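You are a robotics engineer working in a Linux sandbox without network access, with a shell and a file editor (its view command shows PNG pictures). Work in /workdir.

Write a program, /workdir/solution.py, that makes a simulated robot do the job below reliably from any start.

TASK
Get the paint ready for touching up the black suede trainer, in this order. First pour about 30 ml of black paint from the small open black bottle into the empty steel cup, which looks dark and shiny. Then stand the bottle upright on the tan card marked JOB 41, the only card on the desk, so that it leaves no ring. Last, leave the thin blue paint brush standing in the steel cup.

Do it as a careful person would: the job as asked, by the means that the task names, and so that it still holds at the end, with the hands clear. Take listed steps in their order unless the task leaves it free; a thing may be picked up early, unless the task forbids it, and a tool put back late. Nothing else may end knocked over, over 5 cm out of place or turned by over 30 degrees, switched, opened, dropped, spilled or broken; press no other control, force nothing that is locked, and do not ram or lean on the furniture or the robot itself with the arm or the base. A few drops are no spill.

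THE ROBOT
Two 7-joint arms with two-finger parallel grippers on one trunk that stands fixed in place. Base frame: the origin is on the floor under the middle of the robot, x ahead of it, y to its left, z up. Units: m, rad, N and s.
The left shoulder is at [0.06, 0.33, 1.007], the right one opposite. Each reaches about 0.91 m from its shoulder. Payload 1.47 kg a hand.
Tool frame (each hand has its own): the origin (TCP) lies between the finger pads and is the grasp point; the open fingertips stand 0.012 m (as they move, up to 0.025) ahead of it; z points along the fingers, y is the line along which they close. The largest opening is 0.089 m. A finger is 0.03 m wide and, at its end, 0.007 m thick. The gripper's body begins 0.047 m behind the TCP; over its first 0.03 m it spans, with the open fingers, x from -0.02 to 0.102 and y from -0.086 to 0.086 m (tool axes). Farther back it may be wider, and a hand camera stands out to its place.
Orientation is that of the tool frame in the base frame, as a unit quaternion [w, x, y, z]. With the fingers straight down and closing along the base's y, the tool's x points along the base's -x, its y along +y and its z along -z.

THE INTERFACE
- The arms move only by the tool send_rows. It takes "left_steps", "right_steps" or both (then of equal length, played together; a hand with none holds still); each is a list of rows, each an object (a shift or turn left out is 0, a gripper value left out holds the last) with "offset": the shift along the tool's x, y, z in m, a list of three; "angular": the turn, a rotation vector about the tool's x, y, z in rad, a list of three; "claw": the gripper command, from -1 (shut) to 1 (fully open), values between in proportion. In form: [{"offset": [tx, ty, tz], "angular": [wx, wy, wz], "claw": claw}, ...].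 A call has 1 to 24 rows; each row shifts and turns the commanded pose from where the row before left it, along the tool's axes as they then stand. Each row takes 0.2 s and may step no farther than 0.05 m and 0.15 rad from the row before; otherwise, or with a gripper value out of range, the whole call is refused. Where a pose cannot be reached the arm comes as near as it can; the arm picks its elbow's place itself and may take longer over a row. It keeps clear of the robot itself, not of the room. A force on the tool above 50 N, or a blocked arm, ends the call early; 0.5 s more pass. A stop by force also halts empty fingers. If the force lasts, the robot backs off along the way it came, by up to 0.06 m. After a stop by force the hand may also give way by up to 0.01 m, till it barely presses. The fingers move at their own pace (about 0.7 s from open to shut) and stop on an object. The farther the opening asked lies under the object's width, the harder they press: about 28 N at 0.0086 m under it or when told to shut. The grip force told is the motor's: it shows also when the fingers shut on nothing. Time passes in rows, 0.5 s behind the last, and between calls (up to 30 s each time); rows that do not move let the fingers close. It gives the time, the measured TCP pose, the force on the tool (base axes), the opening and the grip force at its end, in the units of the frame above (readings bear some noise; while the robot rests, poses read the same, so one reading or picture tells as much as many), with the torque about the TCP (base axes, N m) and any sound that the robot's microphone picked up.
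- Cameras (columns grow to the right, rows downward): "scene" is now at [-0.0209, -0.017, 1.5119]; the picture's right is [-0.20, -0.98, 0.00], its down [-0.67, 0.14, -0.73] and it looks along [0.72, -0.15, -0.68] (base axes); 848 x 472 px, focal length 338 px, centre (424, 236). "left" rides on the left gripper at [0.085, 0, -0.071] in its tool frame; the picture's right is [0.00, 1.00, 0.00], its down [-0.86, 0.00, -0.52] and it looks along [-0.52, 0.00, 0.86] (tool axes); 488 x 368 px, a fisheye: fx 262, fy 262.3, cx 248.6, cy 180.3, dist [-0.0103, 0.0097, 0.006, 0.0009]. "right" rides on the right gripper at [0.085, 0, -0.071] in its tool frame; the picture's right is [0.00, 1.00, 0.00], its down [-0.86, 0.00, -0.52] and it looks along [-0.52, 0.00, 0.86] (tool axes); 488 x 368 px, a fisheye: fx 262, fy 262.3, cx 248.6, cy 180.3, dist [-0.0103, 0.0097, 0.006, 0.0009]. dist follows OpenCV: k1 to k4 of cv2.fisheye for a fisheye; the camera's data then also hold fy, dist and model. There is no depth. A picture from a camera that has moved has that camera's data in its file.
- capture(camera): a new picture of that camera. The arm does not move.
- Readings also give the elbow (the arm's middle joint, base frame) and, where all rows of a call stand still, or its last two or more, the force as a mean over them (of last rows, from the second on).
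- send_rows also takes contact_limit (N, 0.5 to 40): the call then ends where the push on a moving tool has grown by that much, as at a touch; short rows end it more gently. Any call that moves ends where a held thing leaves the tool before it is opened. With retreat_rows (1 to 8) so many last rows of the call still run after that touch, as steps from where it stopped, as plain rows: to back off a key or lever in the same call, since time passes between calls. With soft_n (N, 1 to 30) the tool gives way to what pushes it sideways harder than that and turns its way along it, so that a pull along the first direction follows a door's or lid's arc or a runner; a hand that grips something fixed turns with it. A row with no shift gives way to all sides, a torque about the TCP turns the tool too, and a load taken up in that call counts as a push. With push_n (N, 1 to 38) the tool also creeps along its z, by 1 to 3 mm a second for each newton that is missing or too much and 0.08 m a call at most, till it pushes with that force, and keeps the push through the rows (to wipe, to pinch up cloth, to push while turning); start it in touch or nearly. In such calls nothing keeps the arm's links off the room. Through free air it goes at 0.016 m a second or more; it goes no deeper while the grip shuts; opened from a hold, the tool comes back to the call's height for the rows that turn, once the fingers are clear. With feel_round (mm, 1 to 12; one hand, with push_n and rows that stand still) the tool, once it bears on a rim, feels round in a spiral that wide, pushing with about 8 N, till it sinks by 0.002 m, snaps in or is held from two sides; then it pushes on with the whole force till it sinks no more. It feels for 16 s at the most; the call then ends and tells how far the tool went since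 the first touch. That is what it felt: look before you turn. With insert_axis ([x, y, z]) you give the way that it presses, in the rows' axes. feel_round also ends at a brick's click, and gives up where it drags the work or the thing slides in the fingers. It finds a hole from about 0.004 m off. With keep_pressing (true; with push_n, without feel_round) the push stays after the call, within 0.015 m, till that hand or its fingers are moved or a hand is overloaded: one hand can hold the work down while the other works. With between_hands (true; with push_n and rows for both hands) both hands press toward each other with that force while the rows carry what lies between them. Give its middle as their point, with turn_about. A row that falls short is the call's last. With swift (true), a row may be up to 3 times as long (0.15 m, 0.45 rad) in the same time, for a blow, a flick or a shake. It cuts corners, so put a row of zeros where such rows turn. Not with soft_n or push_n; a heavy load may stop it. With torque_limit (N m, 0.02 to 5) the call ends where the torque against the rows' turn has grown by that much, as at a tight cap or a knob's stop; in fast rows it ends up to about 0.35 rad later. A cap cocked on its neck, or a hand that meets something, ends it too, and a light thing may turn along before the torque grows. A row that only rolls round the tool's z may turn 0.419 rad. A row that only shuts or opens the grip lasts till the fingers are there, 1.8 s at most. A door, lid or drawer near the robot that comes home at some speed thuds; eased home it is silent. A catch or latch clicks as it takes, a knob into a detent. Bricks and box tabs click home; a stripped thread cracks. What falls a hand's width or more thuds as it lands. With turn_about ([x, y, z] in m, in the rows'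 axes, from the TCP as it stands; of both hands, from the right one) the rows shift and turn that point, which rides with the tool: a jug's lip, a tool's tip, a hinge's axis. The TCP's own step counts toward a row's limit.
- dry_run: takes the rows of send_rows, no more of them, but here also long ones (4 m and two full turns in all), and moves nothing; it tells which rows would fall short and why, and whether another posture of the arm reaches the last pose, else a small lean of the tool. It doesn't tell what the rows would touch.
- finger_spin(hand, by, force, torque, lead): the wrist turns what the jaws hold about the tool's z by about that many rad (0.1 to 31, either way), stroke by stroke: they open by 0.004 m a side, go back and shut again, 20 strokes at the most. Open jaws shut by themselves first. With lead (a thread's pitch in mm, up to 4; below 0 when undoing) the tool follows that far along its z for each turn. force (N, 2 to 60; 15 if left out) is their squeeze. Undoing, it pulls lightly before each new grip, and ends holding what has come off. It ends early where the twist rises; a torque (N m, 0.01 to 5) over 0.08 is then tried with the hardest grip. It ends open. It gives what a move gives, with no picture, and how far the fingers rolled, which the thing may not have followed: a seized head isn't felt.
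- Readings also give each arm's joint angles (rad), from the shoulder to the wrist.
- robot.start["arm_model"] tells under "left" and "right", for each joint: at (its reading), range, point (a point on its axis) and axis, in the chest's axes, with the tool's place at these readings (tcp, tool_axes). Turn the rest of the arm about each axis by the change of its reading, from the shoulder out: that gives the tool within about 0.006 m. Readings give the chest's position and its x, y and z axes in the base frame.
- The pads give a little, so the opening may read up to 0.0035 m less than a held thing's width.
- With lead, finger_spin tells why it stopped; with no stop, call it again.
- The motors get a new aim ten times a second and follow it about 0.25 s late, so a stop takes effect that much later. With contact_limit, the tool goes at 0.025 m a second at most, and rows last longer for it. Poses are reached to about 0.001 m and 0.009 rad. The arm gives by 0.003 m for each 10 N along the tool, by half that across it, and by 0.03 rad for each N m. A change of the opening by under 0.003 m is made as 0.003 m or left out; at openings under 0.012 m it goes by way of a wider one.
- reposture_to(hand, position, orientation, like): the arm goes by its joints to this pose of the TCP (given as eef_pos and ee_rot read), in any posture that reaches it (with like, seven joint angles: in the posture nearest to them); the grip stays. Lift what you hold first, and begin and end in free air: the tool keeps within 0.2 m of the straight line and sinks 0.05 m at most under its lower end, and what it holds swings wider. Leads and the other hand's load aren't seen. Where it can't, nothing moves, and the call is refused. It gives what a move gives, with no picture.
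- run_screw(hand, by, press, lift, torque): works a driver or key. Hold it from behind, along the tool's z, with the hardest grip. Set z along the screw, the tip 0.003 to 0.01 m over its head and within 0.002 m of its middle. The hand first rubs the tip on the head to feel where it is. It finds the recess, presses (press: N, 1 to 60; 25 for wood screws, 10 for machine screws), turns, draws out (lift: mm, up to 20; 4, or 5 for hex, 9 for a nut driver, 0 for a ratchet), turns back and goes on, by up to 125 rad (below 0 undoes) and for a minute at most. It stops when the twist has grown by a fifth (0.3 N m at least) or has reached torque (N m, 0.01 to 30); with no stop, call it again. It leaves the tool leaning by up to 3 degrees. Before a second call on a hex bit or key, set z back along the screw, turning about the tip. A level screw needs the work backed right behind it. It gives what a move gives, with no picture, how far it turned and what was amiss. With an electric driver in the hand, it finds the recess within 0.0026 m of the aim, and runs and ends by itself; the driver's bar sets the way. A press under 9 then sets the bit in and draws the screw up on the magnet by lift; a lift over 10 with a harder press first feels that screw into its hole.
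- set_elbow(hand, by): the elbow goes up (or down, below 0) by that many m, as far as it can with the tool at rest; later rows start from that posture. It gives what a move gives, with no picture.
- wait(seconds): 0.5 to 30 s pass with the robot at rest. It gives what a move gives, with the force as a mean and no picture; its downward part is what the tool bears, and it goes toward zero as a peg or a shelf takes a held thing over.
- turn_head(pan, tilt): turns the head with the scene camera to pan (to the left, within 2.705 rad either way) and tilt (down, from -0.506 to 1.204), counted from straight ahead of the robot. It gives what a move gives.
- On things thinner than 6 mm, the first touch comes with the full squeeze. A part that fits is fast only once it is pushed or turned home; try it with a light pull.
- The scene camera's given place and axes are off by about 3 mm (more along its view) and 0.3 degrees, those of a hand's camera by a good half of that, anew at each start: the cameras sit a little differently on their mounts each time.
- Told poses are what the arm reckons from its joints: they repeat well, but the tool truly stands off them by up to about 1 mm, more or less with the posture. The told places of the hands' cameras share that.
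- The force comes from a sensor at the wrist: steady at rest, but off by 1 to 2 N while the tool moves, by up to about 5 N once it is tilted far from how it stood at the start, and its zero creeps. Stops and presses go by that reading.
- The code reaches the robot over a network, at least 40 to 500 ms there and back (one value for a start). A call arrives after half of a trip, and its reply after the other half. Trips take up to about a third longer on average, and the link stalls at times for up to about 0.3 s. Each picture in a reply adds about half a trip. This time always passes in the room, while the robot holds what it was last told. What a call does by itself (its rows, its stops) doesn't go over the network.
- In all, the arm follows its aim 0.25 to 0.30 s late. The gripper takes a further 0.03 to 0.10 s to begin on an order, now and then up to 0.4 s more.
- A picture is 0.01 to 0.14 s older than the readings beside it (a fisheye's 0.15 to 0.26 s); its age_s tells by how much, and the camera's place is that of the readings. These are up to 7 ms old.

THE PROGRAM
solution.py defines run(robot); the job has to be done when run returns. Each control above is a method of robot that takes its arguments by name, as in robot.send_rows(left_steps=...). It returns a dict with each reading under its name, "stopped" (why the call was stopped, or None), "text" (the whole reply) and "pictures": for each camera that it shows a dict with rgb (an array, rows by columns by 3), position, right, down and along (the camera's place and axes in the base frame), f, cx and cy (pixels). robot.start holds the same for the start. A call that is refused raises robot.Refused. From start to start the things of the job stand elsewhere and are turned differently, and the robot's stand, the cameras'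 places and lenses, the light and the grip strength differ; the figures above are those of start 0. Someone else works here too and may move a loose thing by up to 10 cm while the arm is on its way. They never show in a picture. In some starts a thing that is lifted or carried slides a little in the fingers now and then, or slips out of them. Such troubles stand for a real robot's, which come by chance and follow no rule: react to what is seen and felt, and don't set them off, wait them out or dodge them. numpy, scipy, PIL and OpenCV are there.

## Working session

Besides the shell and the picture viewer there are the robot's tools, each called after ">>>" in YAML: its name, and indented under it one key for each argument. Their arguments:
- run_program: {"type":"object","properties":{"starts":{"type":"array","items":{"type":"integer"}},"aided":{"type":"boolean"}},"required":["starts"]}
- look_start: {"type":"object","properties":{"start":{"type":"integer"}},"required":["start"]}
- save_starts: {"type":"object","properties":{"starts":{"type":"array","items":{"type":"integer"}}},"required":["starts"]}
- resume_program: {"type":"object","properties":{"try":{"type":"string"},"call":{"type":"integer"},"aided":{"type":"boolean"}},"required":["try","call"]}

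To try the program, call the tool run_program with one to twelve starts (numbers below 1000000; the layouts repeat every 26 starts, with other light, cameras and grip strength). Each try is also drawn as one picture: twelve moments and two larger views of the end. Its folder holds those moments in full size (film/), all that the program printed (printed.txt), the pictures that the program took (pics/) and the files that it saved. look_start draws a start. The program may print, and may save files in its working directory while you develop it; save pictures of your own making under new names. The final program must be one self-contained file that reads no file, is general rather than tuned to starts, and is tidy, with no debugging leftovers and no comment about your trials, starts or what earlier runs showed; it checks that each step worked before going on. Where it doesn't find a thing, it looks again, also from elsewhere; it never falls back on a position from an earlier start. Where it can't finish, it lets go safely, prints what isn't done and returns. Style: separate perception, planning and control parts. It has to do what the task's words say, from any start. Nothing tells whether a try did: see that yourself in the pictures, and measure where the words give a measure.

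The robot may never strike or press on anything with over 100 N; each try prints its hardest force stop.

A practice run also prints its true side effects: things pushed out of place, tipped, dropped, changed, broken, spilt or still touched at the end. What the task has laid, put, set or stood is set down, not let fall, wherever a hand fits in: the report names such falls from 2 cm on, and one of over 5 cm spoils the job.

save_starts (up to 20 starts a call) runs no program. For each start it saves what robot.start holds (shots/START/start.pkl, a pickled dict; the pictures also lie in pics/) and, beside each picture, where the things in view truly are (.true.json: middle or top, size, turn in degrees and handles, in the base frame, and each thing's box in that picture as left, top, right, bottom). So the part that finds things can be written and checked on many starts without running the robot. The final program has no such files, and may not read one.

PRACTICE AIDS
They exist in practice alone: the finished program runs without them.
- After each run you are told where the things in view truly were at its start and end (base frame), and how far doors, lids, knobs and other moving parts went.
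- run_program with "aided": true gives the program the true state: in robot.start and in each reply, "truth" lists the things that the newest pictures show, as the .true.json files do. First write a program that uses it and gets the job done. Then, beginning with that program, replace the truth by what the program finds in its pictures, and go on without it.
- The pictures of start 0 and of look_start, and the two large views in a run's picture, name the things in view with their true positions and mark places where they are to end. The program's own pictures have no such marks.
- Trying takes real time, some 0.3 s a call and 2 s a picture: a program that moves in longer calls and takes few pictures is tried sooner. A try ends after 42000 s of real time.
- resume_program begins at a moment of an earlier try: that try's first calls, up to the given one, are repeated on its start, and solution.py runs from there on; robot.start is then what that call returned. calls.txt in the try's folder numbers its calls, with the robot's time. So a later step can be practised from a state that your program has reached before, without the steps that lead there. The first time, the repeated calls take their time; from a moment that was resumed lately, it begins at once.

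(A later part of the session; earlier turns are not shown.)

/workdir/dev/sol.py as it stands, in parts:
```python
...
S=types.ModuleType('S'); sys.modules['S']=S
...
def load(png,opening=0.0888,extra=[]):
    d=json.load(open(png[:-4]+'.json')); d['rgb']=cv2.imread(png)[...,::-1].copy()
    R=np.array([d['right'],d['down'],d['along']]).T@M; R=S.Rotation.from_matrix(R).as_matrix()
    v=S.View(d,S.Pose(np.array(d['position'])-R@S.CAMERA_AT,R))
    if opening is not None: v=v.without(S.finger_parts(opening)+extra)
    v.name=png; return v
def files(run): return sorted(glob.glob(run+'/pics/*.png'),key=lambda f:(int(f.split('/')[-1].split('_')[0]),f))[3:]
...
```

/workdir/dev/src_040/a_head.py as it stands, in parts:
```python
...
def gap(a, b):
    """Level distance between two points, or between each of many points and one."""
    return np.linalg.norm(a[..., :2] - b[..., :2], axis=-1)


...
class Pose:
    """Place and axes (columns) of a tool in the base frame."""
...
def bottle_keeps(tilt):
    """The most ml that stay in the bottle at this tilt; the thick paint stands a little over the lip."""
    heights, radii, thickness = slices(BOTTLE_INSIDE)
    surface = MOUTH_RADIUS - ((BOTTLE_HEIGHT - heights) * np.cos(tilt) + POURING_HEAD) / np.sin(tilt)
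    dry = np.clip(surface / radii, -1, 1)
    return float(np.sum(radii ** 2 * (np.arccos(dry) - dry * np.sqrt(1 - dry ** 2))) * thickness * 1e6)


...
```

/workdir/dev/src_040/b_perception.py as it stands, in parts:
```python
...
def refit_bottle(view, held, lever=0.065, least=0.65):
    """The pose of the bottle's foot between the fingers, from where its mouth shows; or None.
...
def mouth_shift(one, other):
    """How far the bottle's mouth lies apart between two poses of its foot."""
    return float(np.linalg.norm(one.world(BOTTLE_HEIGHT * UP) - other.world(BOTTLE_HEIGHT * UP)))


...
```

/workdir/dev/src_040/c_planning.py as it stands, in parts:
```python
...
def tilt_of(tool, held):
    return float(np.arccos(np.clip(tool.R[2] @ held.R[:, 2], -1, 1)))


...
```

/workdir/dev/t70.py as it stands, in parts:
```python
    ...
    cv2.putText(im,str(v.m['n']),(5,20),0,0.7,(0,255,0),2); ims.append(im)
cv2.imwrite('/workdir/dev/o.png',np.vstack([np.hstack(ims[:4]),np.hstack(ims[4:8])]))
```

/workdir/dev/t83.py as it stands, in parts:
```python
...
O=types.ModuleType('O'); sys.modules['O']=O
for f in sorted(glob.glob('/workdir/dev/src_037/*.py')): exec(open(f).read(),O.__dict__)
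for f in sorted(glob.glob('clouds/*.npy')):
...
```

```bash
cd /workdir; cat > /tmp/p337.py <<'P'
import sys; sys.path.insert(0,'/workdir/dev')
from sol import *
fs=files('/workdir/runs/040_start337'); cup=np.array([.691,-.417,.7]); held=None; T=[]
for f in fs:
    if 'right' not in f or int(f.split('/')[-1][:3])<100: continue
    v=load(f,None)
    if held is None:
        if v.tool.p[2]>0.745: continue
        R=v.tool.R.T; held=g=S.refit_bottle(v,S.Pose(-0.036*R@S.UP,R),np.inf)
    if S.gap(v.tool.p,cup)>0.2: continue
    h=S.refit_bottle(v,held,least=0.3); ok=S.refit_bottle(v,held) is not None; tl=np.degrees(S.tilt_of(v.tool,held))
    if tl<50 and ok: held=h
    print(f[-13:-10],f'tilt {tl:5.1f}',h and f'seen {np.degrees(S.tilt_of(v.tool,h)):5.1f} shift {1000*S.mouth_shift(g,h):4.1f} keeps {S.bottle_keeps(max(S.tilt_of(v.tool,h),.1)):.0f}',ok,end=' | ' if tl>10 else '\n')
    if tl>60: T.append(cv2.putText(cv2.resize((255*(v.rgb[100:,100:400]/255)**0.7).astype(np.uint8),(240,214)),f'{f[-13:-10]} {tl:.0f}',(3,14),0,0.5,(255,255,0)))
T+=[T[0]*0]*(-len(T)%6)
cv2.imwrite('/workdir/dev/o.png',np.vstack([np.hstack(T[i:i+6]) for i in range(0,len(T),6)])[...,::-1])
P
timeout 400 python3 /tmp/p337.py
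```

```text
134 tilt   0.5 seen   0.8 shift  0.7 keeps 90 True
140 tilt   0.8 seen   0.7 shift  0.2 keeps 90 True
145 tilt  41.5 seen  42.9 shift  3.3 keeps 83 True | 149 tilt  71.6 seen  71.8 shift  2.6 keeps 50 True | 151 tilt  77.4 seen  77.7 shift  2.7 keeps 38 True | 154 tilt  77.4 seen  77.7 shift  2.7 keeps 38 False | 166 tilt   0.8 seen   0.8 shift  8.1 keeps 90 True
173 tilt  41.2 seen  41.3 shift  8.1 keeps 83 True | 176 tilt  75.4 seen  75.6 shift  7.2 keeps 42 True | 179 tilt  81.1 seen  81.5 shift  7.3 keeps 30 False | 181 tilt  81.1 seen  81.3 shift  6.7 keeps 31 True | 193 tilt   0.7 seen   3.5 shift 10.6 keeps 90 True
200 tilt  41.5 seen  41.4 shift 10.6 keeps 83 True | 203 tilt  75.9 seen  73.8 shift  9.2 keeps 45 True | 205 tilt  81.3 seen  79.2 shift 15.6 keeps 35 False | 207 tilt  81.3 seen  78.9 shift  9.4 keeps 35 False | 220 tilt   0.6 seen   4.3 shift 16.3 keeps 90 True
226 tilt  41.1 seen  38.4 shift 20.1 keeps 84 True | 229 tilt  73.2 seen  68.5 shift 49.3 keeps 56 False | 232 tilt  79.0 seen  79.3 shift 16.5 keeps 35 False | 234 tilt  79.0 seen  78.8 shift 17.5 keeps 36 False | 246 tilt   3.2 seen   3.0 shift 19.6 keeps 90 True
252 tilt  41.4 seen  40.9 shift 20.7 keeps 83 True | 256 tilt  76.4 seen  76.6 shift 17.2 keeps 40 False | 258 tilt  82.3 seen  82.5 shift 17.5 keeps 29 False | 260 tilt  82.3 seen  82.3 shift 18.0 keeps 29 False | 272 tilt   1.1 seen   0.9 shift 20.2 keeps 90 True
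278 tilt  41.1 seen  41.1 shift 20.2 keeps 83 True | 281 tilt  80.9 seen  81.1 shift 17.0 keeps 31 False | 284 tilt  87.0 seen  86.7 shift 18.5 keeps 21 False | 286 tilt  87.0 seen  87.0 shift 17.9 keeps 20 False | 296 tilt   0.5 seen   3.4 shift 11.5 keeps 90 True
302 tilt  41.3 seen  41.1 shift 11.7 keeps 83 True | 305 tilt  84.6 seen  85.1 shift  8.1 keeps 24 False | 307 tilt  90.8 seen  91.4 shift  7.7 keeps 13 False | 310 tilt  83.3 seen  84.0 shift  7.7 keeps 26 False | 321 tilt   0.7 seen   0.8 shift 10.0 keeps 90 True
365 tilt   5.7 seen  20.0 shift 47.5 keeps 89 False
370 tilt  30.3 seen  56.4 shift 48.1 keeps 73 False | 377 tilt  30.4 None False | 
```

```bash
cd /workdir; grep -n -i -E "debug|todo|trial|truth|open\(|pickle|imwrite|earlier|layout" solution.py | head; grep -n "print(" solution.py | cut -c1-110; python3 -m pyflakes solution.py 2>&1 | head -3
```

```text
438:    trials = np.array(list(product(shifts, shifts, changes)))
439:    along = np.rint(trials[:, :2] @ spokes.T + trials[:, 2:] + votes.shape[1] // 2).astype(int)
442:    return weights @ trials[:, :2] / weights.sum(), float(scores.max())
1597:                print(f"About {self.poured:.0f} ml are in the cup.")
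1746:            print(f"Trouble: {trouble}.")
1771:                print("The hands could not be cleared safely.")
1772:            print("Not done: " + "; ".join(list(steps)[done:]) + ".")
1774:    print("Done.")
python3.13: No module named pyflakes
```

>>> run_program:
  starts: [348,349,350,351,352,353,354,355,356,357,358,359]

```text
start 348: the program ran to its end; ended at 375 s after 195 calls; force stops 0; side effects: none; picture: runs/041_start348/film.png
truly, at the start (base frame, m): black paint bottle middle [0.504, 0.328, 0.737], turned 0.0 degrees; steel cup middle [0.725, -0.4, 0.746], turned -46.0 degrees; job board middle [0.802, -0.101, 0.701], turned -137.0 degrees; paint brush middle [0.558, 0.117, 0.712], turned 131.0 degrees; suede trainer middle [0.569, -0.075, 0.756], turned 125.0 degrees; black paint cap middle [0.49, 0.215, 0.709], turned 15.0 degrees; phone middle [0.554, 0.135, 0.704], turned 1.0 degrees
truly, at the end (base frame, m): black paint bottle middle [0.805, -0.101, 0.739], turned -131.0 degrees; steel cup middle [0.725, -0.4, 0.746], turned -46.0 degrees; job board middle [0.802, -0.101, 0.701], turned -137.0 degrees; paint brush middle [0.738, -0.413, 0.788], turned 128.0 degrees; sauce cap middle [0.697, 0.386, 0.902], turned -78.0 degrees; sauce bottle middle [0.697, 0.386, 0.804], turned -78.0 degrees; flask cap middle [0.802, 0.381, 0.881], turned -78.0 degrees; stud box lid middle [0.595, 0.31, 0.728], turned 1.0 degrees; lock button middle [0.539, 0.3, 0.714], slid to -0.0 (shut 0.0, open 0.001); unlock button middle [0.532, 0.292, 0.714], slid to -0.0 (shut 0.0, open 0.001)
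truly, parts that move: brass key turns from -100 (shut) to 100 (open) degrees: -0 at the start, -0 to -0 on the way, -0 at the end; drawer key turns from -100 (shut) to 100 (open) degrees: 0 at the start, 0 to 0 on the way, 0 at the end; padlock key turns from 0 (shut) to 90 (open) degrees: -0 at the start, -0 to -0 on the way, -0 at the end; padlock shackle turns from 0 (shut) to -180 (open) degrees: -183.6 at the start, -183.6 to -183.6 on the way, -183.6 at the end; ticket button slides from 0 (shut) to 2 (open) mm: -0 at the start, -0 to -0 on the way, -0 at the end; find button slides from 0 (shut) to 1 (open) mm: -0 at the start, -0 to -0 on the way, -0 at the end; unlock button slides from 0 (shut) to 1 (open) mm: -0 at the start, -0 to -0 on the way, -0 at the end; lock button slides from 0 (shut) to 1 (open) mm: -0 at the start, -0 to -0 on the way, -0 at the end
About 28 ml are in the cup.
Done.

start 349: the program ran to its end; ended at 361 s after 194 calls; force stops 0; side effects: none; picture: runs/041_start349/film.png
truly, at the start (base frame, m): black paint bottle middle [0.542, 0.368, 0.737], turned -87.0 degrees; steel cup middle [0.613, -0.294, 0.746], turned -35.0 degrees; job board middle [0.831, -0.115, 0.701], turned -52.0 degrees; paint brush middle [0.558, 0.117, 0.712], turned 131.0 degrees; suede trainer middle [0.569, -0.075, 0.756], turned 125.0 degrees; black paint cap middle [0.49, 0.215, 0.709], turned 15.0 degrees; phone middle [0.554, 0.135, 0.704], turned 1.0 degrees; padlock key middle [0.582, 0.199, 0.713], turned to -0.0 degrees (shut 0.0, open 90.0); motorbike key middle [0.51, 0.243, 0.705], turned 170.0 degrees; sauce cap middle [0.697, 0.386, 0.902], turned -78.0 degrees; brass key middle [0.565, 0.259, 0.706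], turned to -0.0 degrees (shut -100.0, open 100.0); key remote middle [0.526, 0.288, 0.707], turned 46.0 degrees; empty sachet middle [0.615, 0.136, 0.701], its own corners [[0.6, 0.113, 0.7], [0.63, 0.114, 0.7], [0.629, 0.159, 0.7], [0.599, 0.158, 0.7]], 100% lying open; padlock middle [0.632, 0.197, 0.711], turned -3.0 degrees; key bunch middle [0.569, 0.275, 0.703], turned 0.0 degrees; stud box lid middle [0.595, 0.31, 0.728], turned 1.0 degrees
truly, at the end (base frame, m): black paint bottle middle [0.829, -0.113, 0.739], turned -167.0 degrees; steel cup middle [0.613, -0.294, 0.746], turned -35.0 degrees; job board middle [0.831, -0.115, 0.701], turned -52.0 degrees; paint brush middle [0.63, -0.298, 0.789], turned 166.0 degrees; sauce cap middle [0.697, 0.386, 0.902], turned -78.0 degrees; sauce bottle middle [0.697, 0.386, 0.804], turned -78.0 degrees; flask cap middle [0.802, 0.381, 0.881], turned -78.0 degrees; stud box lid middle [0.595, 0.31, 0.728], turned 1.0 degrees
truly, parts that move: padlock key turns from 0 (shut) to 90 (open) degrees: -0 at the start, -0 to -0 on the way, -0 at the end; brass key turns from -100 (shut) to 100 (open) degrees: -0 at the start, -0 to -0 on the way, -0 at the end; ticket button slides from 0 (shut) to 2 (open) mm: -0 at the start, -0 to -0 on the way, -0 at the end; drawer key turns from -100 (shut) to 100 (open) degrees: 0 at the start, 0 to 0 on the way, 0 at the end; padlock shackle turns from 0 (shut) to -180 (open) degrees: -183.6 at the start, -183.6 to -183.6 on the way, -183.6 at the end; lock button slides from 0 (shut) to 1 (open) mm: -0 at the start, -0 to -0 on the way, -0 at the end; unlock button slides from 0 (shut) to 1 (open) mm: -0 at the start, -0 to -0 on the way, -0 at the end; find button slides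 from 0 (shut) to 1 (open) mm: -0 at the start, -0 to -0 on the way, -0 at the end
About 28 ml are in the cup.
Done.

start 350: the program ran to its end; ended at 521 s after 222 calls; force stops 0; side effects: none; picture: runs/041_start350/film.png
truly, at the start (base frame, m): black paint bottle middle [0.561, 0.397, 0.737], turned 87.0 degrees; steel cup middle [0.625, -0.433, 0.746], turned 175.0 degrees; job board middle [0.822, -0.192, 0.701], turned 10.0 degrees; paint brush middle [0.558, 0.117, 0.712], turned 131.0 degrees; suede trainer middle [0.569, -0.075, 0.756], turned 125.0 degrees; black paint cap middle [0.49, 0.215, 0.709], turned 15.0 degrees; phone middle [0.554, 0.135, 0.704], turned 1.0 degrees; motorbike key middle [0.51, 0.243, 0.705], turned 170.0 degrees; padlock key middle [0.582, 0.199, 0.713], turned to -0.0 degrees (shut 0.0, open 90.0)
truly, at the end (base frame, m): black paint bottle middle [0.822, -0.189, 0.739], turned 64.0 degrees; steel cup middle [0.625, -0.433, 0.746], turned 175.0 degrees; job board middle [0.822, -0.192, 0.701], turned 10.0 degrees; paint brush middle [0.638, -0.445, 0.788], turned 129.0 degrees; sauce cap middle [0.697, 0.386, 0.902], turned -78.0 degrees; sauce bottle middle [0.697, 0.386, 0.804], turned -78.0 degrees; flask cap middle [0.802, 0.381, 0.881], turned -78.0 degrees; stud box lid middle [0.595, 0.31, 0.728], turned 1.0 degrees; lock button middle [0.539, 0.3, 0.714], slid to -0.0 (shut 0.0, open 0.001); unlock button middle [0.532, 0.292, 0.714], slid to -0.0 (shut 0.0, open 0.001); find button middle [0.524, 0.284, 0.714], slid to -0.0 (shut 0.0, open 0.001)
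truly, parts that move: padlock key turns from 0 (shut) to 90 (open) degrees: -0 at the start, -0 to -0 on the way, -0 at the end; brass key turns from -100 (shut) to 100 (open) degrees: -0 at the start, -0 to -0 on the way, -0 at the end; drawer key turns from -100 (shut) to 100 (open) degrees: 0 at the start, 0 to 0 on the way, 0 at the end; padlock shackle turns from 0 (shut) to -180 (open) degrees: -183.6 at the start, -183.6 to -183.6 on the way, -183.6 at the end; ticket button slides from 0 (shut) to 2 (open) mm: -0 at the start, -0 to -0 on the way, -0 at the end; lock button slides from 0 (shut) to 1 (open) mm: -0 at the start, -0 to -0 on the way, -0 at the end; unlock button slides from 0 (shut) to 1 (open) mm: -0 at the start, -0 to -0 on the way, -0 at the end; find button slides from 0 (shut) to 1 (open) mm: -0 at the start, -0 to -0 on the way, -0 at the end
About 30 ml are in the cup.
Done.

start 351: the program ran to its end; ended at 514 s after 256 calls; force stops 0; side effects: none; picture: runs/041_start351/film.png
truly, at the start (base frame, m): black paint bottle middle [0.871, 0.441, 0.737], turned -45.0 degrees; steel cup middle [0.455, -0.21, 0.746], turned -31.0 degrees; job board middle [0.851, -0.249, 0.701], turned 170.0 degrees; paint brush middle [0.76, 0.254, 0.712], turned 86.0 degrees
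truly, at the end (base frame, m): black paint bottle middle [0.851, -0.248, 0.739], turned -148.0 degrees; steel cup middle [0.455, -0.21, 0.746], turned -31.0 degrees; job board middle [0.851, -0.249, 0.701], turned 170.0 degrees; paint brush middle [0.473, -0.208, 0.788], turned 179.0 degrees
truly, parts that move: padlock key turns from 0 (shut) to 90 (open) degrees: -0 at the start, -0 to -0 on the way, -0 at the end; ticket button slides from 0 (shut) to 2 (open) mm: -0 at the start, -0 to -0 on the way, -0 at the end; brass key turns from -100 (shut) to 100 (open) degrees: -0 at the start, -0 to -0 on the way, -0 at the end; drawer key turns from -100 (shut) to 100 (open) degrees: 0 at the start, 0 to 0 on the way, 0 at the end; key ring turns from -20 (shut) to 150 (open) degrees: -1.2 at the start, -1.2 to -1.2 on the way, -1.2 at the end; lock button slides from 0 (shut) to 1 (open) mm: -0 at the start, -0 to -0 on the way, -0 at the end; unlock button slides from 0 (shut) to 1 (open) mm: -0 at the start, -0 to -0 on the way, -0 at the end; find button slides from 0 (shut) to 1 (open) mm: -0 at the start, -0 to -0 on the way, -0 at the end
Trouble: the right hand lost what it held.
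About 29 ml are in the cup.
Done.

start 352: the program ran to its end; ended at 367 s after 194 calls; force stops 0; side effects: none; picture: runs/041_start352/film.png
truly, at the start (base frame, m): black paint bottle middle [0.594, 0.396, 0.737], turned 142.0 degrees; steel cup middle [0.541, -0.33, 0.746], turned 156.0 degrees; job board middle [0.891, -0.199, 0.701], turned 142.0 degrees; paint brush middle [0.558, 0.117, 0.712], turned 131.0 degrees; suede trainer middle [0.569, -0.075, 0.756], turned 125.0 degrees; black paint cap middle [0.49, 0.215, 0.709], turned 15.0 degrees; phone middle [0.554, 0.135, 0.704], turned 1.0 degrees; motorbike key middle [0.51, 0.243, 0.705], turned 170.0 degrees; padlock key middle [0.582, 0.199, 0.713], turned to -0.0 degrees (shut 0.0, open 90.0)
truly, at the end (base frame, m): black paint bottle middle [0.892, -0.197, 0.739], turned 164.0 degrees; steel cup middle [0.541, -0.33, 0.746], turned 156.0 degrees; job board middle [0.891, -0.199, 0.701], turned 142.0 degrees; paint brush middle [0.558, -0.337, 0.788], turned 161.0 degrees; sauce cap middle [0.697, 0.386, 0.902], turned -78.0 degrees; sauce bottle middle [0.697, 0.386, 0.804], turned -78.0 degrees; flask cap middle [0.802, 0.381, 0.881], turned -78.0 degrees; stud box lid middle [0.595, 0.31, 0.728], turned 1.0 degrees
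truly, parts that move: padlock key turns from 0 (shut) to 90 (open) degrees: -0 at the start, -0 to -0 on the way, -0 at the end; brass key turns from -100 (shut) to 100 (open) degrees: -0 at the start, -0 to -0 on the way, -0 at the end; drawer key turns from -100 (shut) to 100 (open) degrees: 0 at the start, 0 to 0 on the way, 0 at the end; padlock shackle turns from 0 (shut) to -180 (open) degrees: -183.6 at the start, -183.6 to -183.6 on the way, -183.6 at the end; ticket button slides from 0 (shut) to 2 (open) mm: -0 at the start, -0 to -0 on the way, -0 at the end; unlock button slides from 0 (shut) to 1 (open) mm: -0 at the start, -0 to -0 on the way, -0 at the end; find button slides from 0 (shut) to 1 (open) mm: -0 at the start, -0 to -0 on the way, -0 at the end; key ring turns from -20 (shut) to 150 (open) degrees: -1.2 at the start, -1.2 to -1.2 on the way, -1.2 at the end
About 30 ml are in the cup.
Done.

start 353: the program ran to its end; ended at 429 s after 230 calls; force stops 0; side effects: none; picture: runs/041_start353/film.png
truly, at the start (base frame, m): black paint bottle middle [0.618, 0.344, 0.737], turned -117.0 degrees; steel cup middle [0.665, -0.359, 0.746], turned 99.0 degrees; job board middle [0.878, -0.137, 0.701], turned -100.0 degrees; paint brush middle [0.558, 0.067, 0.712], turned 131.0 degrees; suede trainer middle [0.569, -0.125, 0.756], turned 125.0 degrees; black paint cap middle [0.49, 0.165, 0.709], turned 15.0 degrees; motorbike key middle [0.51, 0.193, 0.705], turned 170.0 degrees; find button middle [0.524, 0.234, 0.714], slid to -0.0 (shut 0.0, open 0.001); phone middle [0.554, 0.085, 0.704], turned 1.0 degrees; padlock key middle [0.582, 0.149, 0.713], turned to -0.0 degrees (shut 0.0, open 90.0); key remote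 middle [0.526, 0.238, 0.707], turned 46.0 degrees; brass key middle [0.565, 0.209, 0.706], turned to -0.0 degrees (shut -100.0, open 100.0); sauce cap middle [0.697, 0.336, 0.902], turned -78.0 degrees; key bunch middle [0.569, 0.225, 0.703], turned 0.0 degrees; stud box lid middle [0.595, 0.26, 0.728], turned 1.0 degrees; padlock middle [0.632, 0.147, 0.711], turned -3.0 degrees
truly, at the end (base frame, m): black paint bottle middle [0.861, -0.132, 0.739], turned -128.0 degrees; steel cup middle [0.665, -0.359, 0.746], turned 99.0 degrees; job board middle [0.878, -0.137, 0.701], turned -100.0 degrees; paint brush middle [0.681, -0.366, 0.789], turned 149.0 degrees; sauce cap middle [0.697, 0.336, 0.902], turned -78.0 degrees; sauce bottle middle [0.697, 0.336, 0.804], turned -78.0 degrees
truly, parts that move: find button slides from 0 (shut) to 1 (open) mm: -0 at the start, -0 to -0 on the way, -0 at the end; padlock key turns from 0 (shut) to 90 (open) degrees: -0 at the start, -0 to -0 on the way, -0 at the end; brass key turns from -100 (shut) to 100 (open) degrees: -0 at the start, -0 to -0 on the way, -0 at the end; drawer key turns from -100 (shut) to 100 (open) degrees: 0 at the start, 0 to 0 on the way, 0 at the end; padlock shackle turns from 0 (shut) to -180 (open) degrees: -183.6 at the start, -183.6 to -183.6 on the way, -183.6 at the end; ticket button slides from 0 (shut) to 2 (open) mm: -0 at the start, -0 to -0 on the way, -0 at the end; unlock button slides from 0 (shut) to 1 (open) mm: -0 at the start, -0 to -0 on the way, -0 at the end; key ring turns from -20 (shut) to 150 (open) degrees: -1.2 at the start, -1.2 to -1.2 on the way, -1.2 at the end
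About 30 ml are in the cup.
Done.

start 354: the program ran to its end; ended at 379 s after 194 calls; force stops 0; side effects: none; picture: runs/041_start354/film.png
truly, at the start (base frame, m): black paint bottle middle [0.504, 0.328, 0.737], turned 0.0 degrees; steel cup middle [0.679, -0.411, 0.746], turned 29.0 degrees; job board middle [0.88, -0.184, 0.701], turned 32.0 degrees; paint brush middle [0.558, 0.117, 0.712], turned 131.0 degrees; phone middle [0.554, 0.135, 0.704], turned 1.0 degrees; black paint cap middle [0.49, 0.215, 0.709], turned 15.0 degrees; padlock key middle [0.582, 0.199, 0.713], turned to -0.0 degrees (shut 0.0, open 90.0); motorbike key middle [0.51, 0.243, 0.705], turned 170.0 degrees; empty sachet middle [0.615, 0.136, 0.701], its own corners [[0.6, 0.113, 0.7], [0.63, 0.114, 0.7], [0.629, 0.159, 0.7], [0.599, 0.158, 0.7]], 100% lying open; suede trainer middle [0.569, -0.075, 0.756], turned 125.0 degrees; padlock middle [0.632, 0.197, 0.711], turned -3.0 degrees; brass key middle [0.565, 0.259, 0.706], turned to -0.0 degrees (shut -100.0, open 100.0); key remote middle [0.526, 0.288, 0.707], turned 46.0 degrees; ticket button middle [0.754, 0.048, 0.801], slid to -0.0 (shut 0.0, open 0.002); key bunch middle [0.569, 0.275, 0.703], turned 0.0 degrees; stud box lid middle [0.595, 0.31, 0.728], turned 1.0 degrees
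truly, at the end (base frame, m): black paint bottle middle [0.882, -0.181, 0.739], turned -52.0 degrees; steel cup middle [0.679, -0.411, 0.746], turned 29.0 degrees; job board middle [0.88, -0.184, 0.701], turned 32.0 degrees; paint brush middle [0.693, -0.423, 0.788], turned 130.0 degrees; sauce cap middle [0.697, 0.386, 0.902], turned -78.0 degrees; sauce bottle middle [0.697, 0.386, 0.804], turned -78.0 degrees; flask cap middle [0.802, 0.381, 0.881], turned -78.0 degrees; stud box lid middle [0.595, 0.31, 0.728], turned 1.0 degrees; lock button middle [0.539, 0.3, 0.714], slid to -0.0 (shut 0.0, open 0.001); unlock button middle [0.532, 0.292, 0.714], slid to -0.0 (shut 0.0, open 0.001); find button middle [0.524, 0.284, 0.714], slid to -0.0 (shut 0.0, open 0.001)
truly, parts that move: padlock key turns from 0 (shut) to 90 (open) degrees: -0 at the start, -0 to -0 on the way, -0 at the end; brass key turns from -100 (shut) to 100 (open) degrees: -0 at the start, -0 to -0 on the way, -0 at the end; ticket button slides from 0 (shut) to 2 (open) mm: -0 at the start, -0 to -0 on the way, -0 at the end; drawer key turns from -100 (shut) to 100 (open) degrees: 0 at the start, 0 to 0 on the way, 0 at the end; padlock shackle turns from 0 (shut) to -180 (open) degrees: -183.6 at the start, -183.6 to -183.6 on the way, -183.6 at the end; lock button slides from 0 (shut) to 1 (open) mm: -0 at the start, -0 to -0 on the way, -0 at the end; unlock button slides from 0 (shut) to 1 (open) mm: -0 at the start, -0 to -0 on the way, -0 at the end; find button slides from 0 (shut) to 1 (open) mm: -0 at the start, -0 to -0 on the way, -0 at the end
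About 29 ml are in the cup.
Done.

start 355: the program ran to its end; ended at 447 s after 219 calls; force stops 0; side effects: none; picture: runs/041_start355/film.png
truly, at the start (base frame, m): black paint bottle middle [0.863, 0.315, 0.737], turned -12.0 degrees; steel cup middle [0.568, -0.254, 0.746], turned 134.0 degrees; job board middle [0.784, -0.399, 0.701], turned -106.0 degrees; paint brush middle [0.689, 0.112, 0.712], turned 86.0 degrees
truly, at the end (base frame, m): black paint bottle middle [0.784, -0.399, 0.739], turned -147.0 degrees; steel cup middle [0.568, -0.254, 0.746], turned 134.0 degrees; job board middle [0.784, -0.399, 0.701], turned -106.0 degrees; paint brush middle [0.586, -0.254, 0.788], turned 180.0 degrees
truly, parts that move: padlock key turns from 0 (shut) to 90 (open) degrees: -0 at the start, -0 to -0 on the way, -0 at the end; brass key turns from -100 (shut) to 100 (open) degrees: -0 at the start, -0 to -0 on the way, -0 at the end; drawer key turns from -100 (shut) to 100 (open) degrees: 0 at the start, 0 to 0 on the way, 0 at the end; ticket button slides from 0 (shut) to 2 (open) mm: -0 at the start, -0 to -0 on the way, -0 at the end; pack lid turns from 0 (shut) to 140 (open) degrees: -0 at the start, -0 to -0 on the way, -0 at the end; key ring turns from -20 (shut) to 150 (open) degrees: -1.2 at the start, -1.2 to -1.2 on the way, -1.2 at the end; padlock key ring turns from -120 (shut) to 120 (open) degrees: -3.8 at the start, -3.8 to -3.7 on the way, -3.7 at the end; lock button slides from 0 (shut) to 1 (open) mm: -0 at the start, -0 to -0 on the way, -0 at the end
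About 29 ml are in the cup.
Done.

start 356: the program ran to its end; ended at 362 s after 200 calls; force stops 0; side effects: none; picture: runs/041_start356/film.png
truly, at the start (base frame, m): black paint bottle middle [0.504, 0.278, 0.737], turned 0.0 degrees; steel cup middle [0.642, -0.381, 0.746], turned -127.0 degrees; job board middle [0.805, -0.154, 0.701], turned 178.0 degrees; paint brush middle [0.558, 0.067, 0.712], turned 131.0 degrees; black paint cap middle [0.49, 0.165, 0.709], turned 15.0 degrees
truly, at the end (base frame, m): black paint bottle middle [0.806, -0.152, 0.739], turned -49.0 degrees; steel cup middle [0.642, -0.381, 0.746], turned -127.0 degrees; job board middle [0.805, -0.154, 0.701], turned 178.0 degrees; paint brush middle [0.657, -0.394, 0.793], turned 130.0 degrees; sauce cap middle [0.697, 0.336, 0.902], turned -78.0 degrees; sauce bottle middle [0.697, 0.336, 0.804], turned -78.0 degrees
truly, parts that move: brass key turns from -100 (shut) to 100 (open) degrees: -0 at the start, -0 to -0 on the way, -0 at the end; drawer key turns from -100 (shut) to 100 (open) degrees: 0 at the start, 0 to 0 on the way, 0 at the end; padlock key turns from 0 (shut) to 90 (open) degrees: -0 at the start, -0 to -0 on the way, -0 at the end; padlock shackle turns from 0 (shut) to -180 (open) degrees: -183.6 at the start, -183.6 to -183.6 on the way, -183.6 at the end; ticket button slides from 0 (shut) to 2 (open) mm: -0 at the start, -0 to -0 on the way, -0 at the end; lock button slides from 0 (shut) to 1 (open) mm: -0 at the start, -0 to -0 on the way, -0 at the end; unlock button slides from 0 (shut) to 1 (open) mm: -0 at the start, -0 to -0 on the way, -0 at the end; key ring turns from -20 (shut) to 150 (open) degrees: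 -1.2 at the start, -1.2 to -1.2 on the way, -1.2 at the end
About 29 ml are in the cup.
Done.

start 357: the program ran to its end; ended at 480 s after 217 calls; force stops 0; side effects: none; picture: runs/041_start357/film.png
truly, at the start (base frame, m): black paint bottle middle [0.521, 0.373, 0.737], turned 98.0 degrees; steel cup middle [0.555, -0.348, 0.746], turned 84.0 degrees; job board middle [0.772, -0.139, 0.701], turned -168.0 degrees; paint brush middle [0.558, 0.117, 0.712], turned 131.0 degrees; black paint cap middle [0.49, 0.215, 0.709], turned 15.0 degrees; phone middle [0.554, 0.135, 0.704], turned 1.0 degrees; motorbike key middle [0.51, 0.243, 0.705], turned 170.0 degrees; padlock key middle [0.582, 0.199, 0.713], turned to -0.0 degrees (shut 0.0, open 90.0); key remote middle [0.526, 0.288, 0.707], turned 46.0 degrees; brass key middle [0.565, 0.259, 0.706], turned to -0.0 degrees (shut -100.0, open 100.0); sauce cap middle [0.697, 0.386, 0.902], turned -78.0 degrees; key bunch middle [0.569, 0.275, 0.703], turned 0.0 degrees; drawer key middle [0.568, 0.272, 0.701], turned to 0.0 degrees (shut -100.0, open 100.0); padlock middle [0.632, 0.197, 0.711], turned -3.0 degrees; stud box lid middle [0.595, 0.31, 0.728], turned 1.0 degrees; empty sachet middle [0.615, 0.136, 0.701], its own corners [[0.6, 0.113, 0.7], [0.63, 0.114, 0.7], [0.629, 0.159, 0.7], [0.599, 0.158, 0.7]], 100% lying open
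truly, at the end (base frame, m): black paint bottle middle [0.771, -0.137, 0.739], turned 88.0 degrees; steel cup middle [0.555, -0.348, 0.746], turned 84.0 degrees; job board middle [0.772, -0.139, 0.701], turned -168.0 degrees; paint brush middle [0.572, -0.356, 0.788], turned 159.0 degrees; sauce cap middle [0.697, 0.386, 0.902], turned -78.0 degrees; sauce bottle middle [0.697, 0.386, 0.804], turned -78.0 degrees; flask cap middle [0.802, 0.381, 0.881], turned -78.0 degrees; stud box lid middle [0.595, 0.31, 0.728], turned 1.0 degrees
truly, parts that move: padlock key turns from 0 (shut) to 90 (open) degrees: -0 at the start, -0 to -0 on the way, -0 at the end; brass key turns from -100 (shut) to 100 (open) degrees: -0 at the start, -0 to -0 on the way, -0 at the end; drawer key turns from -100 (shut) to 100 (open) degrees: 0 at the start, 0 to 0 on the way, 0 at the end; padlock shackle turns from 0 (shut) to -180 (open) degrees: -183.6 at the start, -183.6 to -183.6 on the way, -183.6 at the end; ticket button slides from 0 (shut) to 2 (open) mm: -0 at the start, -0 to -0 on the way, -0 at the end; lock button slides from 0 (shut) to 1 (open) mm: -0 at the start, -0 to -0 on the way, -0 at the end; unlock button slides from 0 (shut) to 1 (open) mm: -0 at the start, -0 to -0 on the way, -0 at the end; find button slides from 0 (shut) to 1 (open) mm: -0 at the start, -0 to -0 on the way, -0 at the end
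About 29 ml are in the cup.
Done.

start 358: the program ran to its end; ended at 712 s after 404 calls; force stops 0; side effects: none; picture: runs/041_start358/film.png
truly, at the start (base frame, m): black paint bottle middle [0.513, 0.316, 0.737], turned 88.0 degrees; steel cup middle [0.527, -0.364, 0.746], turned 140.0 degrees; job board middle [0.883, -0.111, 0.701], turned 98.0 degrees; paint brush middle [0.558, 0.067, 0.712], turned 131.0 degrees; black paint cap middle [0.49, 0.165, 0.709], turned 15.0 degrees; motorbike key middle [0.51, 0.193, 0.705], turned 170.0 degrees; phone middle [0.554, 0.085, 0.704], turned 1.0 degrees; padlock key middle [0.582, 0.149, 0.713], turned to -0.0 degrees (shut 0.0, open 90.0); key remote middle [0.526, 0.238, 0.707], turned 46.0 degrees; sauce cap middle [0.697, 0.336, 0.902], turned -78.0 degrees; suede trainer middle [0.569, -0.125, 0.756], turned 125.0 degrees; brass key middle [0.565, 0.209, 0.706], turned to -0.0 degrees (shut -100.0, open 100.0)
truly, at the end (base frame, m): black paint bottle middle [0.863, -0.113, 0.739], turned 100.0 degrees; steel cup middle [0.527, -0.364, 0.746], turned 140.0 degrees; job board middle [0.883, -0.111, 0.701], turned 98.0 degrees; paint brush middle [0.543, -0.372, 0.789], turned 157.0 degrees; sauce cap middle [0.697, 0.336, 0.902], turned -78.0 degrees; sauce bottle middle [0.697, 0.336, 0.804], turned -78.0 degrees
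truly, parts that move: padlock key turns from 0 (shut) to 90 (open) degrees: -0 at the start, -0 to -0 on the way, -0 at the end; brass key turns from -100 (shut) to 100 (open) degrees: -0 at the start, -0 to -0 on the way, -0 at the end; drawer key turns from -100 (shut) to 100 (open) degrees: 0 at the start, 0 to 0 on the way, 0 at the end; padlock shackle turns from 0 (shut) to -180 (open) degrees: -183.6 at the start, -183.6 to -183.6 on the way, -183.6 at the end; ticket button slides from 0 (shut) to 2 (open) mm: -0 at the start, -0 to -0 on the way, -0 at the end; lock button slides from 0 (shut) to 1 (open) mm: -0 at the start, -0 to -0 on the way, -0 at the end; unlock button slides from 0 (shut) to 1 (open) mm: -0 at the start, -0 to -0 on the way, -0 at the end; key ring turns from -20 (shut) to 150 (open) degrees: -1.2 at the start, -1.2 to -1.2 on the way, -1.2 at the end
About 30 ml are in the cup.
Trouble: the left hand lost what it held.
Done.

start 359: the program ran to its end; ended at 365 s after 198 calls; force stops 0; side effects: none; picture: runs/041_start359/film.png
truly, at the start (base frame, m): black paint bottle middle [0.504, 0.278, 0.737], turned 0.0 degrees; steel cup middle [0.64, -0.389, 0.746], turned 140.0 degrees; job board middle [0.835, -0.192, 0.701], turned -132.0 degrees; paint brush middle [0.558, 0.067, 0.712], turned 131.0 degrees; phone middle [0.554, 0.085, 0.704], turned 1.0 degrees; black paint cap middle [0.49, 0.165, 0.709], turned 15.0 degrees; padlock key middle [0.582, 0.149, 0.713], turned to -0.0 degrees (shut 0.0, open 90.0); motorbike key middle [0.51, 0.193, 0.705], turned 170.0 degrees; empty sachet middle [0.615, 0.086, 0.701], its own corners [[0.6, 0.063, 0.7], [0.63, 0.064, 0.7], [0.629, 0.109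, 0.7], [0.599, 0.108, 0.7]], 100% lying open; suede trainer middle [0.569, -0.125, 0.756], turned 125.0 degrees; find button middle [0.524, 0.234, 0.714], slid to -0.0 (shut 0.0, open 0.001); padlock middle [0.632, 0.147, 0.711], turned -3.0 degrees; brass key middle [0.565, 0.209, 0.706], turned to -0.0 degrees (shut -100.0, open 100.0); unlock button middle [0.532, 0.242, 0.714], slid to -0.0 (shut 0.0, open 0.001); key remote middle [0.526, 0.238, 0.707], turned 46.0 degrees; ticket button middle [0.754, -0.002, 0.801], slid to -0.0 (shut 0.0, open 0.002)
truly, at the end (base frame, m): black paint bottle middle [0.836, -0.192, 0.739], turned -59.0 degrees; steel cup middle [0.64, -0.389, 0.746], turned 140.0 degrees; job board middle [0.835, -0.192, 0.701], turned -132.0 degrees; paint brush middle [0.654, -0.401, 0.788], turned 139.0 degrees; sauce cap middle [0.697, 0.336, 0.902], turned -78.0 degrees; sauce bottle middle [0.697, 0.336, 0.804], turned -78.0 degrees
truly, parts that move: padlock key turns from 0 (shut) to 90 (open) degrees: -0 at the start, -0 to -0 on the way, -0 at the end; find button slides from 0 (shut) to 1 (open) mm: -0 at the start, -0 to -0 on the way, -0 at the end; brass key turns from -100 (shut) to 100 (open) degrees: -0 at the start, -0 to -0 on the way, -0 at the end; unlock button slides from 0 (shut) to 1 (open) mm: -0 at the start, -0 to -0 on the way, -0 at the end; ticket button slides from 0 (shut) to 2 (open) mm: -0 at the start, -0 to -0 on the way, -0 at the end; drawer key turns from -100 (shut) to 100 (open) degrees: 0 at the start, 0 to 0 on the way, 0 at the end; padlock shackle turns from 0 (shut) to -180 (open) degrees: -183.6 at the start, -183.6 to -183.6 on the way, -183.6 at the end; lock button slides from 0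 (shut) to 1 (open) mm: -0 at the start, -0 to -0 on the way, -0 at the end
About 28 ml are in the cup.
Done.
```

```bash
cd /workdir && wc -l solution.py && python3 -c "import ast;ast.parse(open('solution.py').read());print('ok')" && ls runs | tail -14 && cat runs/041_start358/printed.txt | tail -40 && echo ---- && cat runs/041_start351/printed.txt | tail -30
```

```text
1774 solution.py
ok
040_start346
040_start347
041_start348
041_start349
041_start350
041_start351
041_start352
041_start353
041_start354
041_start355
041_start356
041_start357
041_start358
041_start359
About 30 ml are in the cup.
Trouble: the left hand lost what it held.
Done.
----
Trouble: the right hand lost what it held.
About 29 ml are in the cup.
Done.
```

View /workdir/runs/041_start358/film.png

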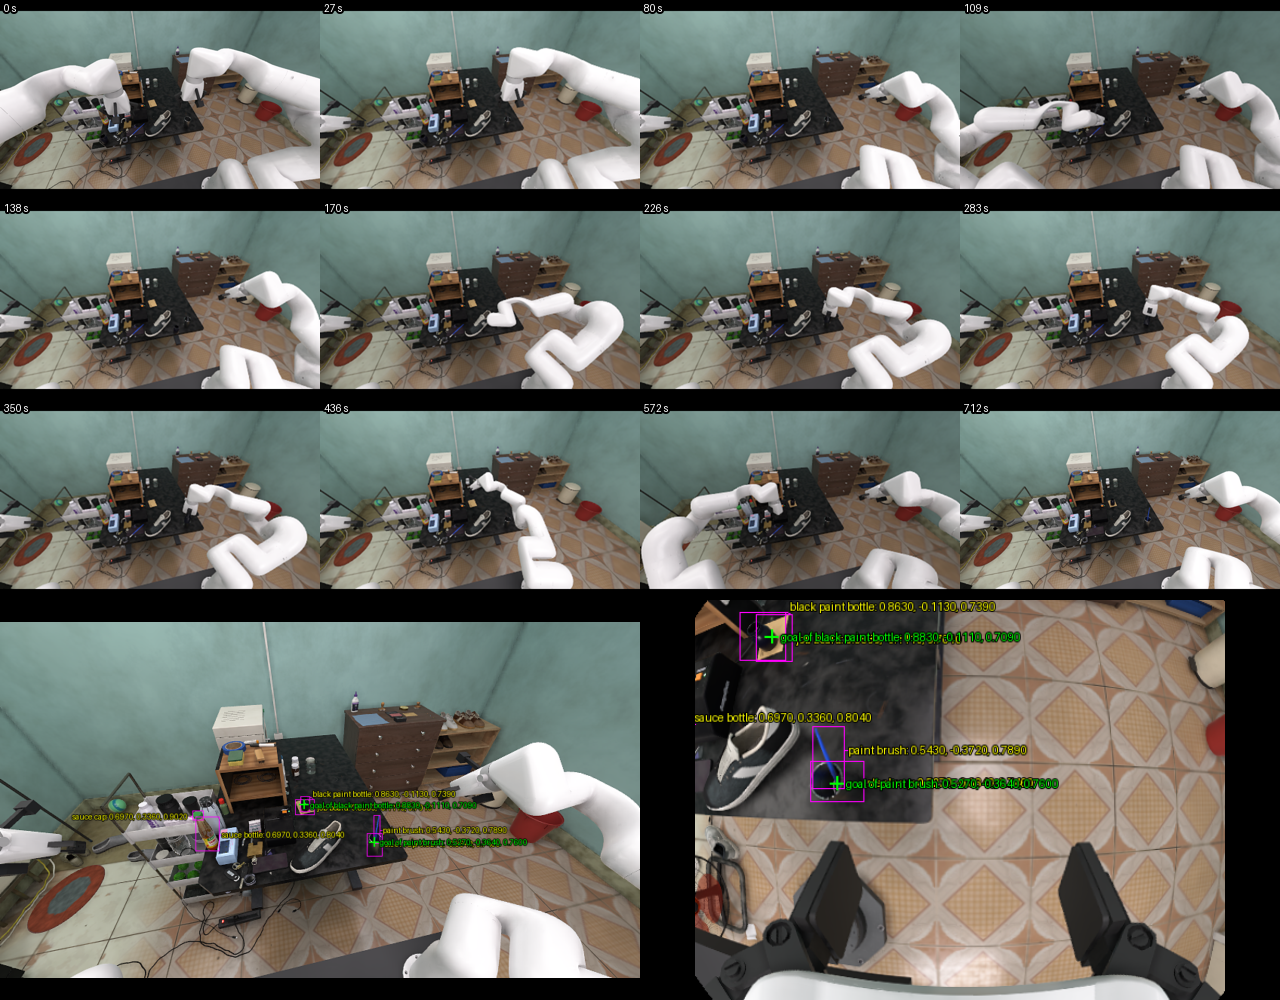

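```bash
cd /workdir && ls runs/041_start358 runs/041_start358/film | head -50; ls runs/041_start358/pics | tail -20; ls dev | head -100; for s in $(seq 348 359); do echo $s $(cat runs/041_start$s/printed.txt | tr '\n' ' '); done
```

```text
runs/041_start358:
calls.txt
film
film.png
pics
printed.txt
solution.py

runs/041_start358/film:
00_0s.png
01_27s.png
02_80s.png
03_109s.png
04_138s.png
05_170s.png
06_226s.png
07_283s.png
08_350s.png
09_436s.png
10_572s.png
11_712s.png
407_right.json
407_right.png
409_right.json
409_right.png
411_right.json
411_right.png
413_right.json
413_right.png
419_left.json
419_left.png
425_left.json
425_left.png
431_left.json
431_left.png
434_left.json
434_left.png
439_left.json
439_left.png
446_left.json
446_left.png
base.py
both.sh
build.sh
c13.npy
c15.npy
c17.npy
c20.npy
c22.npy
c23.npy
calib.py
cam.py
cardm.py
clouds
desk13.pkl
desk15.pkl
desk17.pkl
desk20.pkl
desk22.pkl
desk23.pkl
drytest.py
e1.py
e2.py
e3.py
e4.py
e5.py
e6.py
e60.py
e61.py
e62.py
e63.py
e7.py
e80.py
e81.py
e82.py
e83.py
e84.py
ed.py
fake.py
force.py
ikdata.py
kin.py
lib.py
m.png
margins.py
mkclouds.py
mont.py
mp.py
o.png
o2.png
posttest.py
pourdata.py
probe_body.py
slips.py
sliptest.py
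sol.py
solution_011.py
solution_022.py
solution_036.py
spillall.py
src_011
src_016
src_020
src_026
src_029
src_031
src_036
src_037
src_038
src_040
sumlog.py
t1.py
t10.py
t11.py
t12.py
t13.py
t14.py
t15.py
t16.py
t17.py
t18.py
t19.py
t2.py
t20.py
t21.py
t22.py
t23.py
t24.py
t25.py
t26.py
t27.py
t28.py
t29.py
t3.py
t30.py
t31.py
t32.py
t33.py
t34.py
t35.py
t36.py
348 About 28 ml are in the cup. Done.
349 About 28 ml are in the cup. Done.
350 About 30 ml are in the cup. Done.
351 Trouble: the right hand lost what it held. About 29 ml are in the cup. Done.
352 About 30 ml are in the cup. Done.
353 About 30 ml are in the cup. Done.
354 About 29 ml are in the cup. Done.
355 About 29 ml are in the cup. Done.
356 About 29 ml are in the cup. Done.
357 About 29 ml are in the cup. Done.
358 About 30 ml are in the cup. Trouble: the left hand lost what it held. Done.
359 About 28 ml are in the cup. Done.
```

```bash
cd /workdir && ls -t dev/*.py tools/*.py *.py 2>/dev/null | head -20; tail -60 runs/041_start358/calls.txt | cut -c1-200
```

```text
solution.py
dev/force.py
dev/margins.py
dev/cardm.py
dev/slips.py
dev/t83.py
dev/e84.py
dev/t82.py
dev/e83.py
dev/t81.py
dev/t80.py
dev/t79.py
dev/mkclouds.py
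dev/t78.py
dev/t77.py
dev/t76.py
dev/t75.py
dev/e82.py
dev/solution_036.py
dev/t74.py
345 597.4 s capture
346 599.5 s send_rows
347 599.5 s capture
348 601.6 s send_rows
349 601.7 s capture
350 604.8 s send_rows
351 605.8 s send_rows
352 607.5 s reposture_to
353 607.6 s capture
354 609.6 s send_rows
355 609.7 s capture
356 611.8 s send_rows
357 611.9 s capture
358 613.9 s send_rows
359 614.0 s capture
360 616.1 s send_rows
361 616.1 s capture
362 618.2 s send_rows
363 618.3 s capture
364 620.4 s send_rows
365 620.4 s capture
366 622.5 s send_rows
367 622.6 s capture
368 624.6 s send_rows
369 624.7 s capture
370 628.0 s send_rows
371 651.0 s set_elbow
372 651.1 s dry_run
373 655.1 s send_rows
374 655.2 s capture
375 656.6 s set_elbow
376 656.7 s dry_run
377 659.5 s send_rows
378 660.7 s send_rows
379 665.5 s send_rows
380 665.6 s capture
381 666.7 s send_rows
382 668.6 s send_rows
383 671.3 s send_rows
384 672.5 s send_rows
385 676.5 s send_rows
386 676.6 s capture
387 677.0 s dry_run
388 681.8 s send_rows
389 681.9 s capture
390 683.0 s dry_run
391 686.4 s send_rows
392 688.0 s send_rows
393 688.1 s capture
394 693.7 s send_rows
395 695.0 s wait
396 696.2 s send_rows
397 698.9 s send_rows
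398 701.3 s send_rows
399 702.5 s send_rows
400 702.5 s capture
401 704.8 s set_elbow
402 704.9 s dry_run
403 708.5 s send_rows
404 712.1 s send_rows
```

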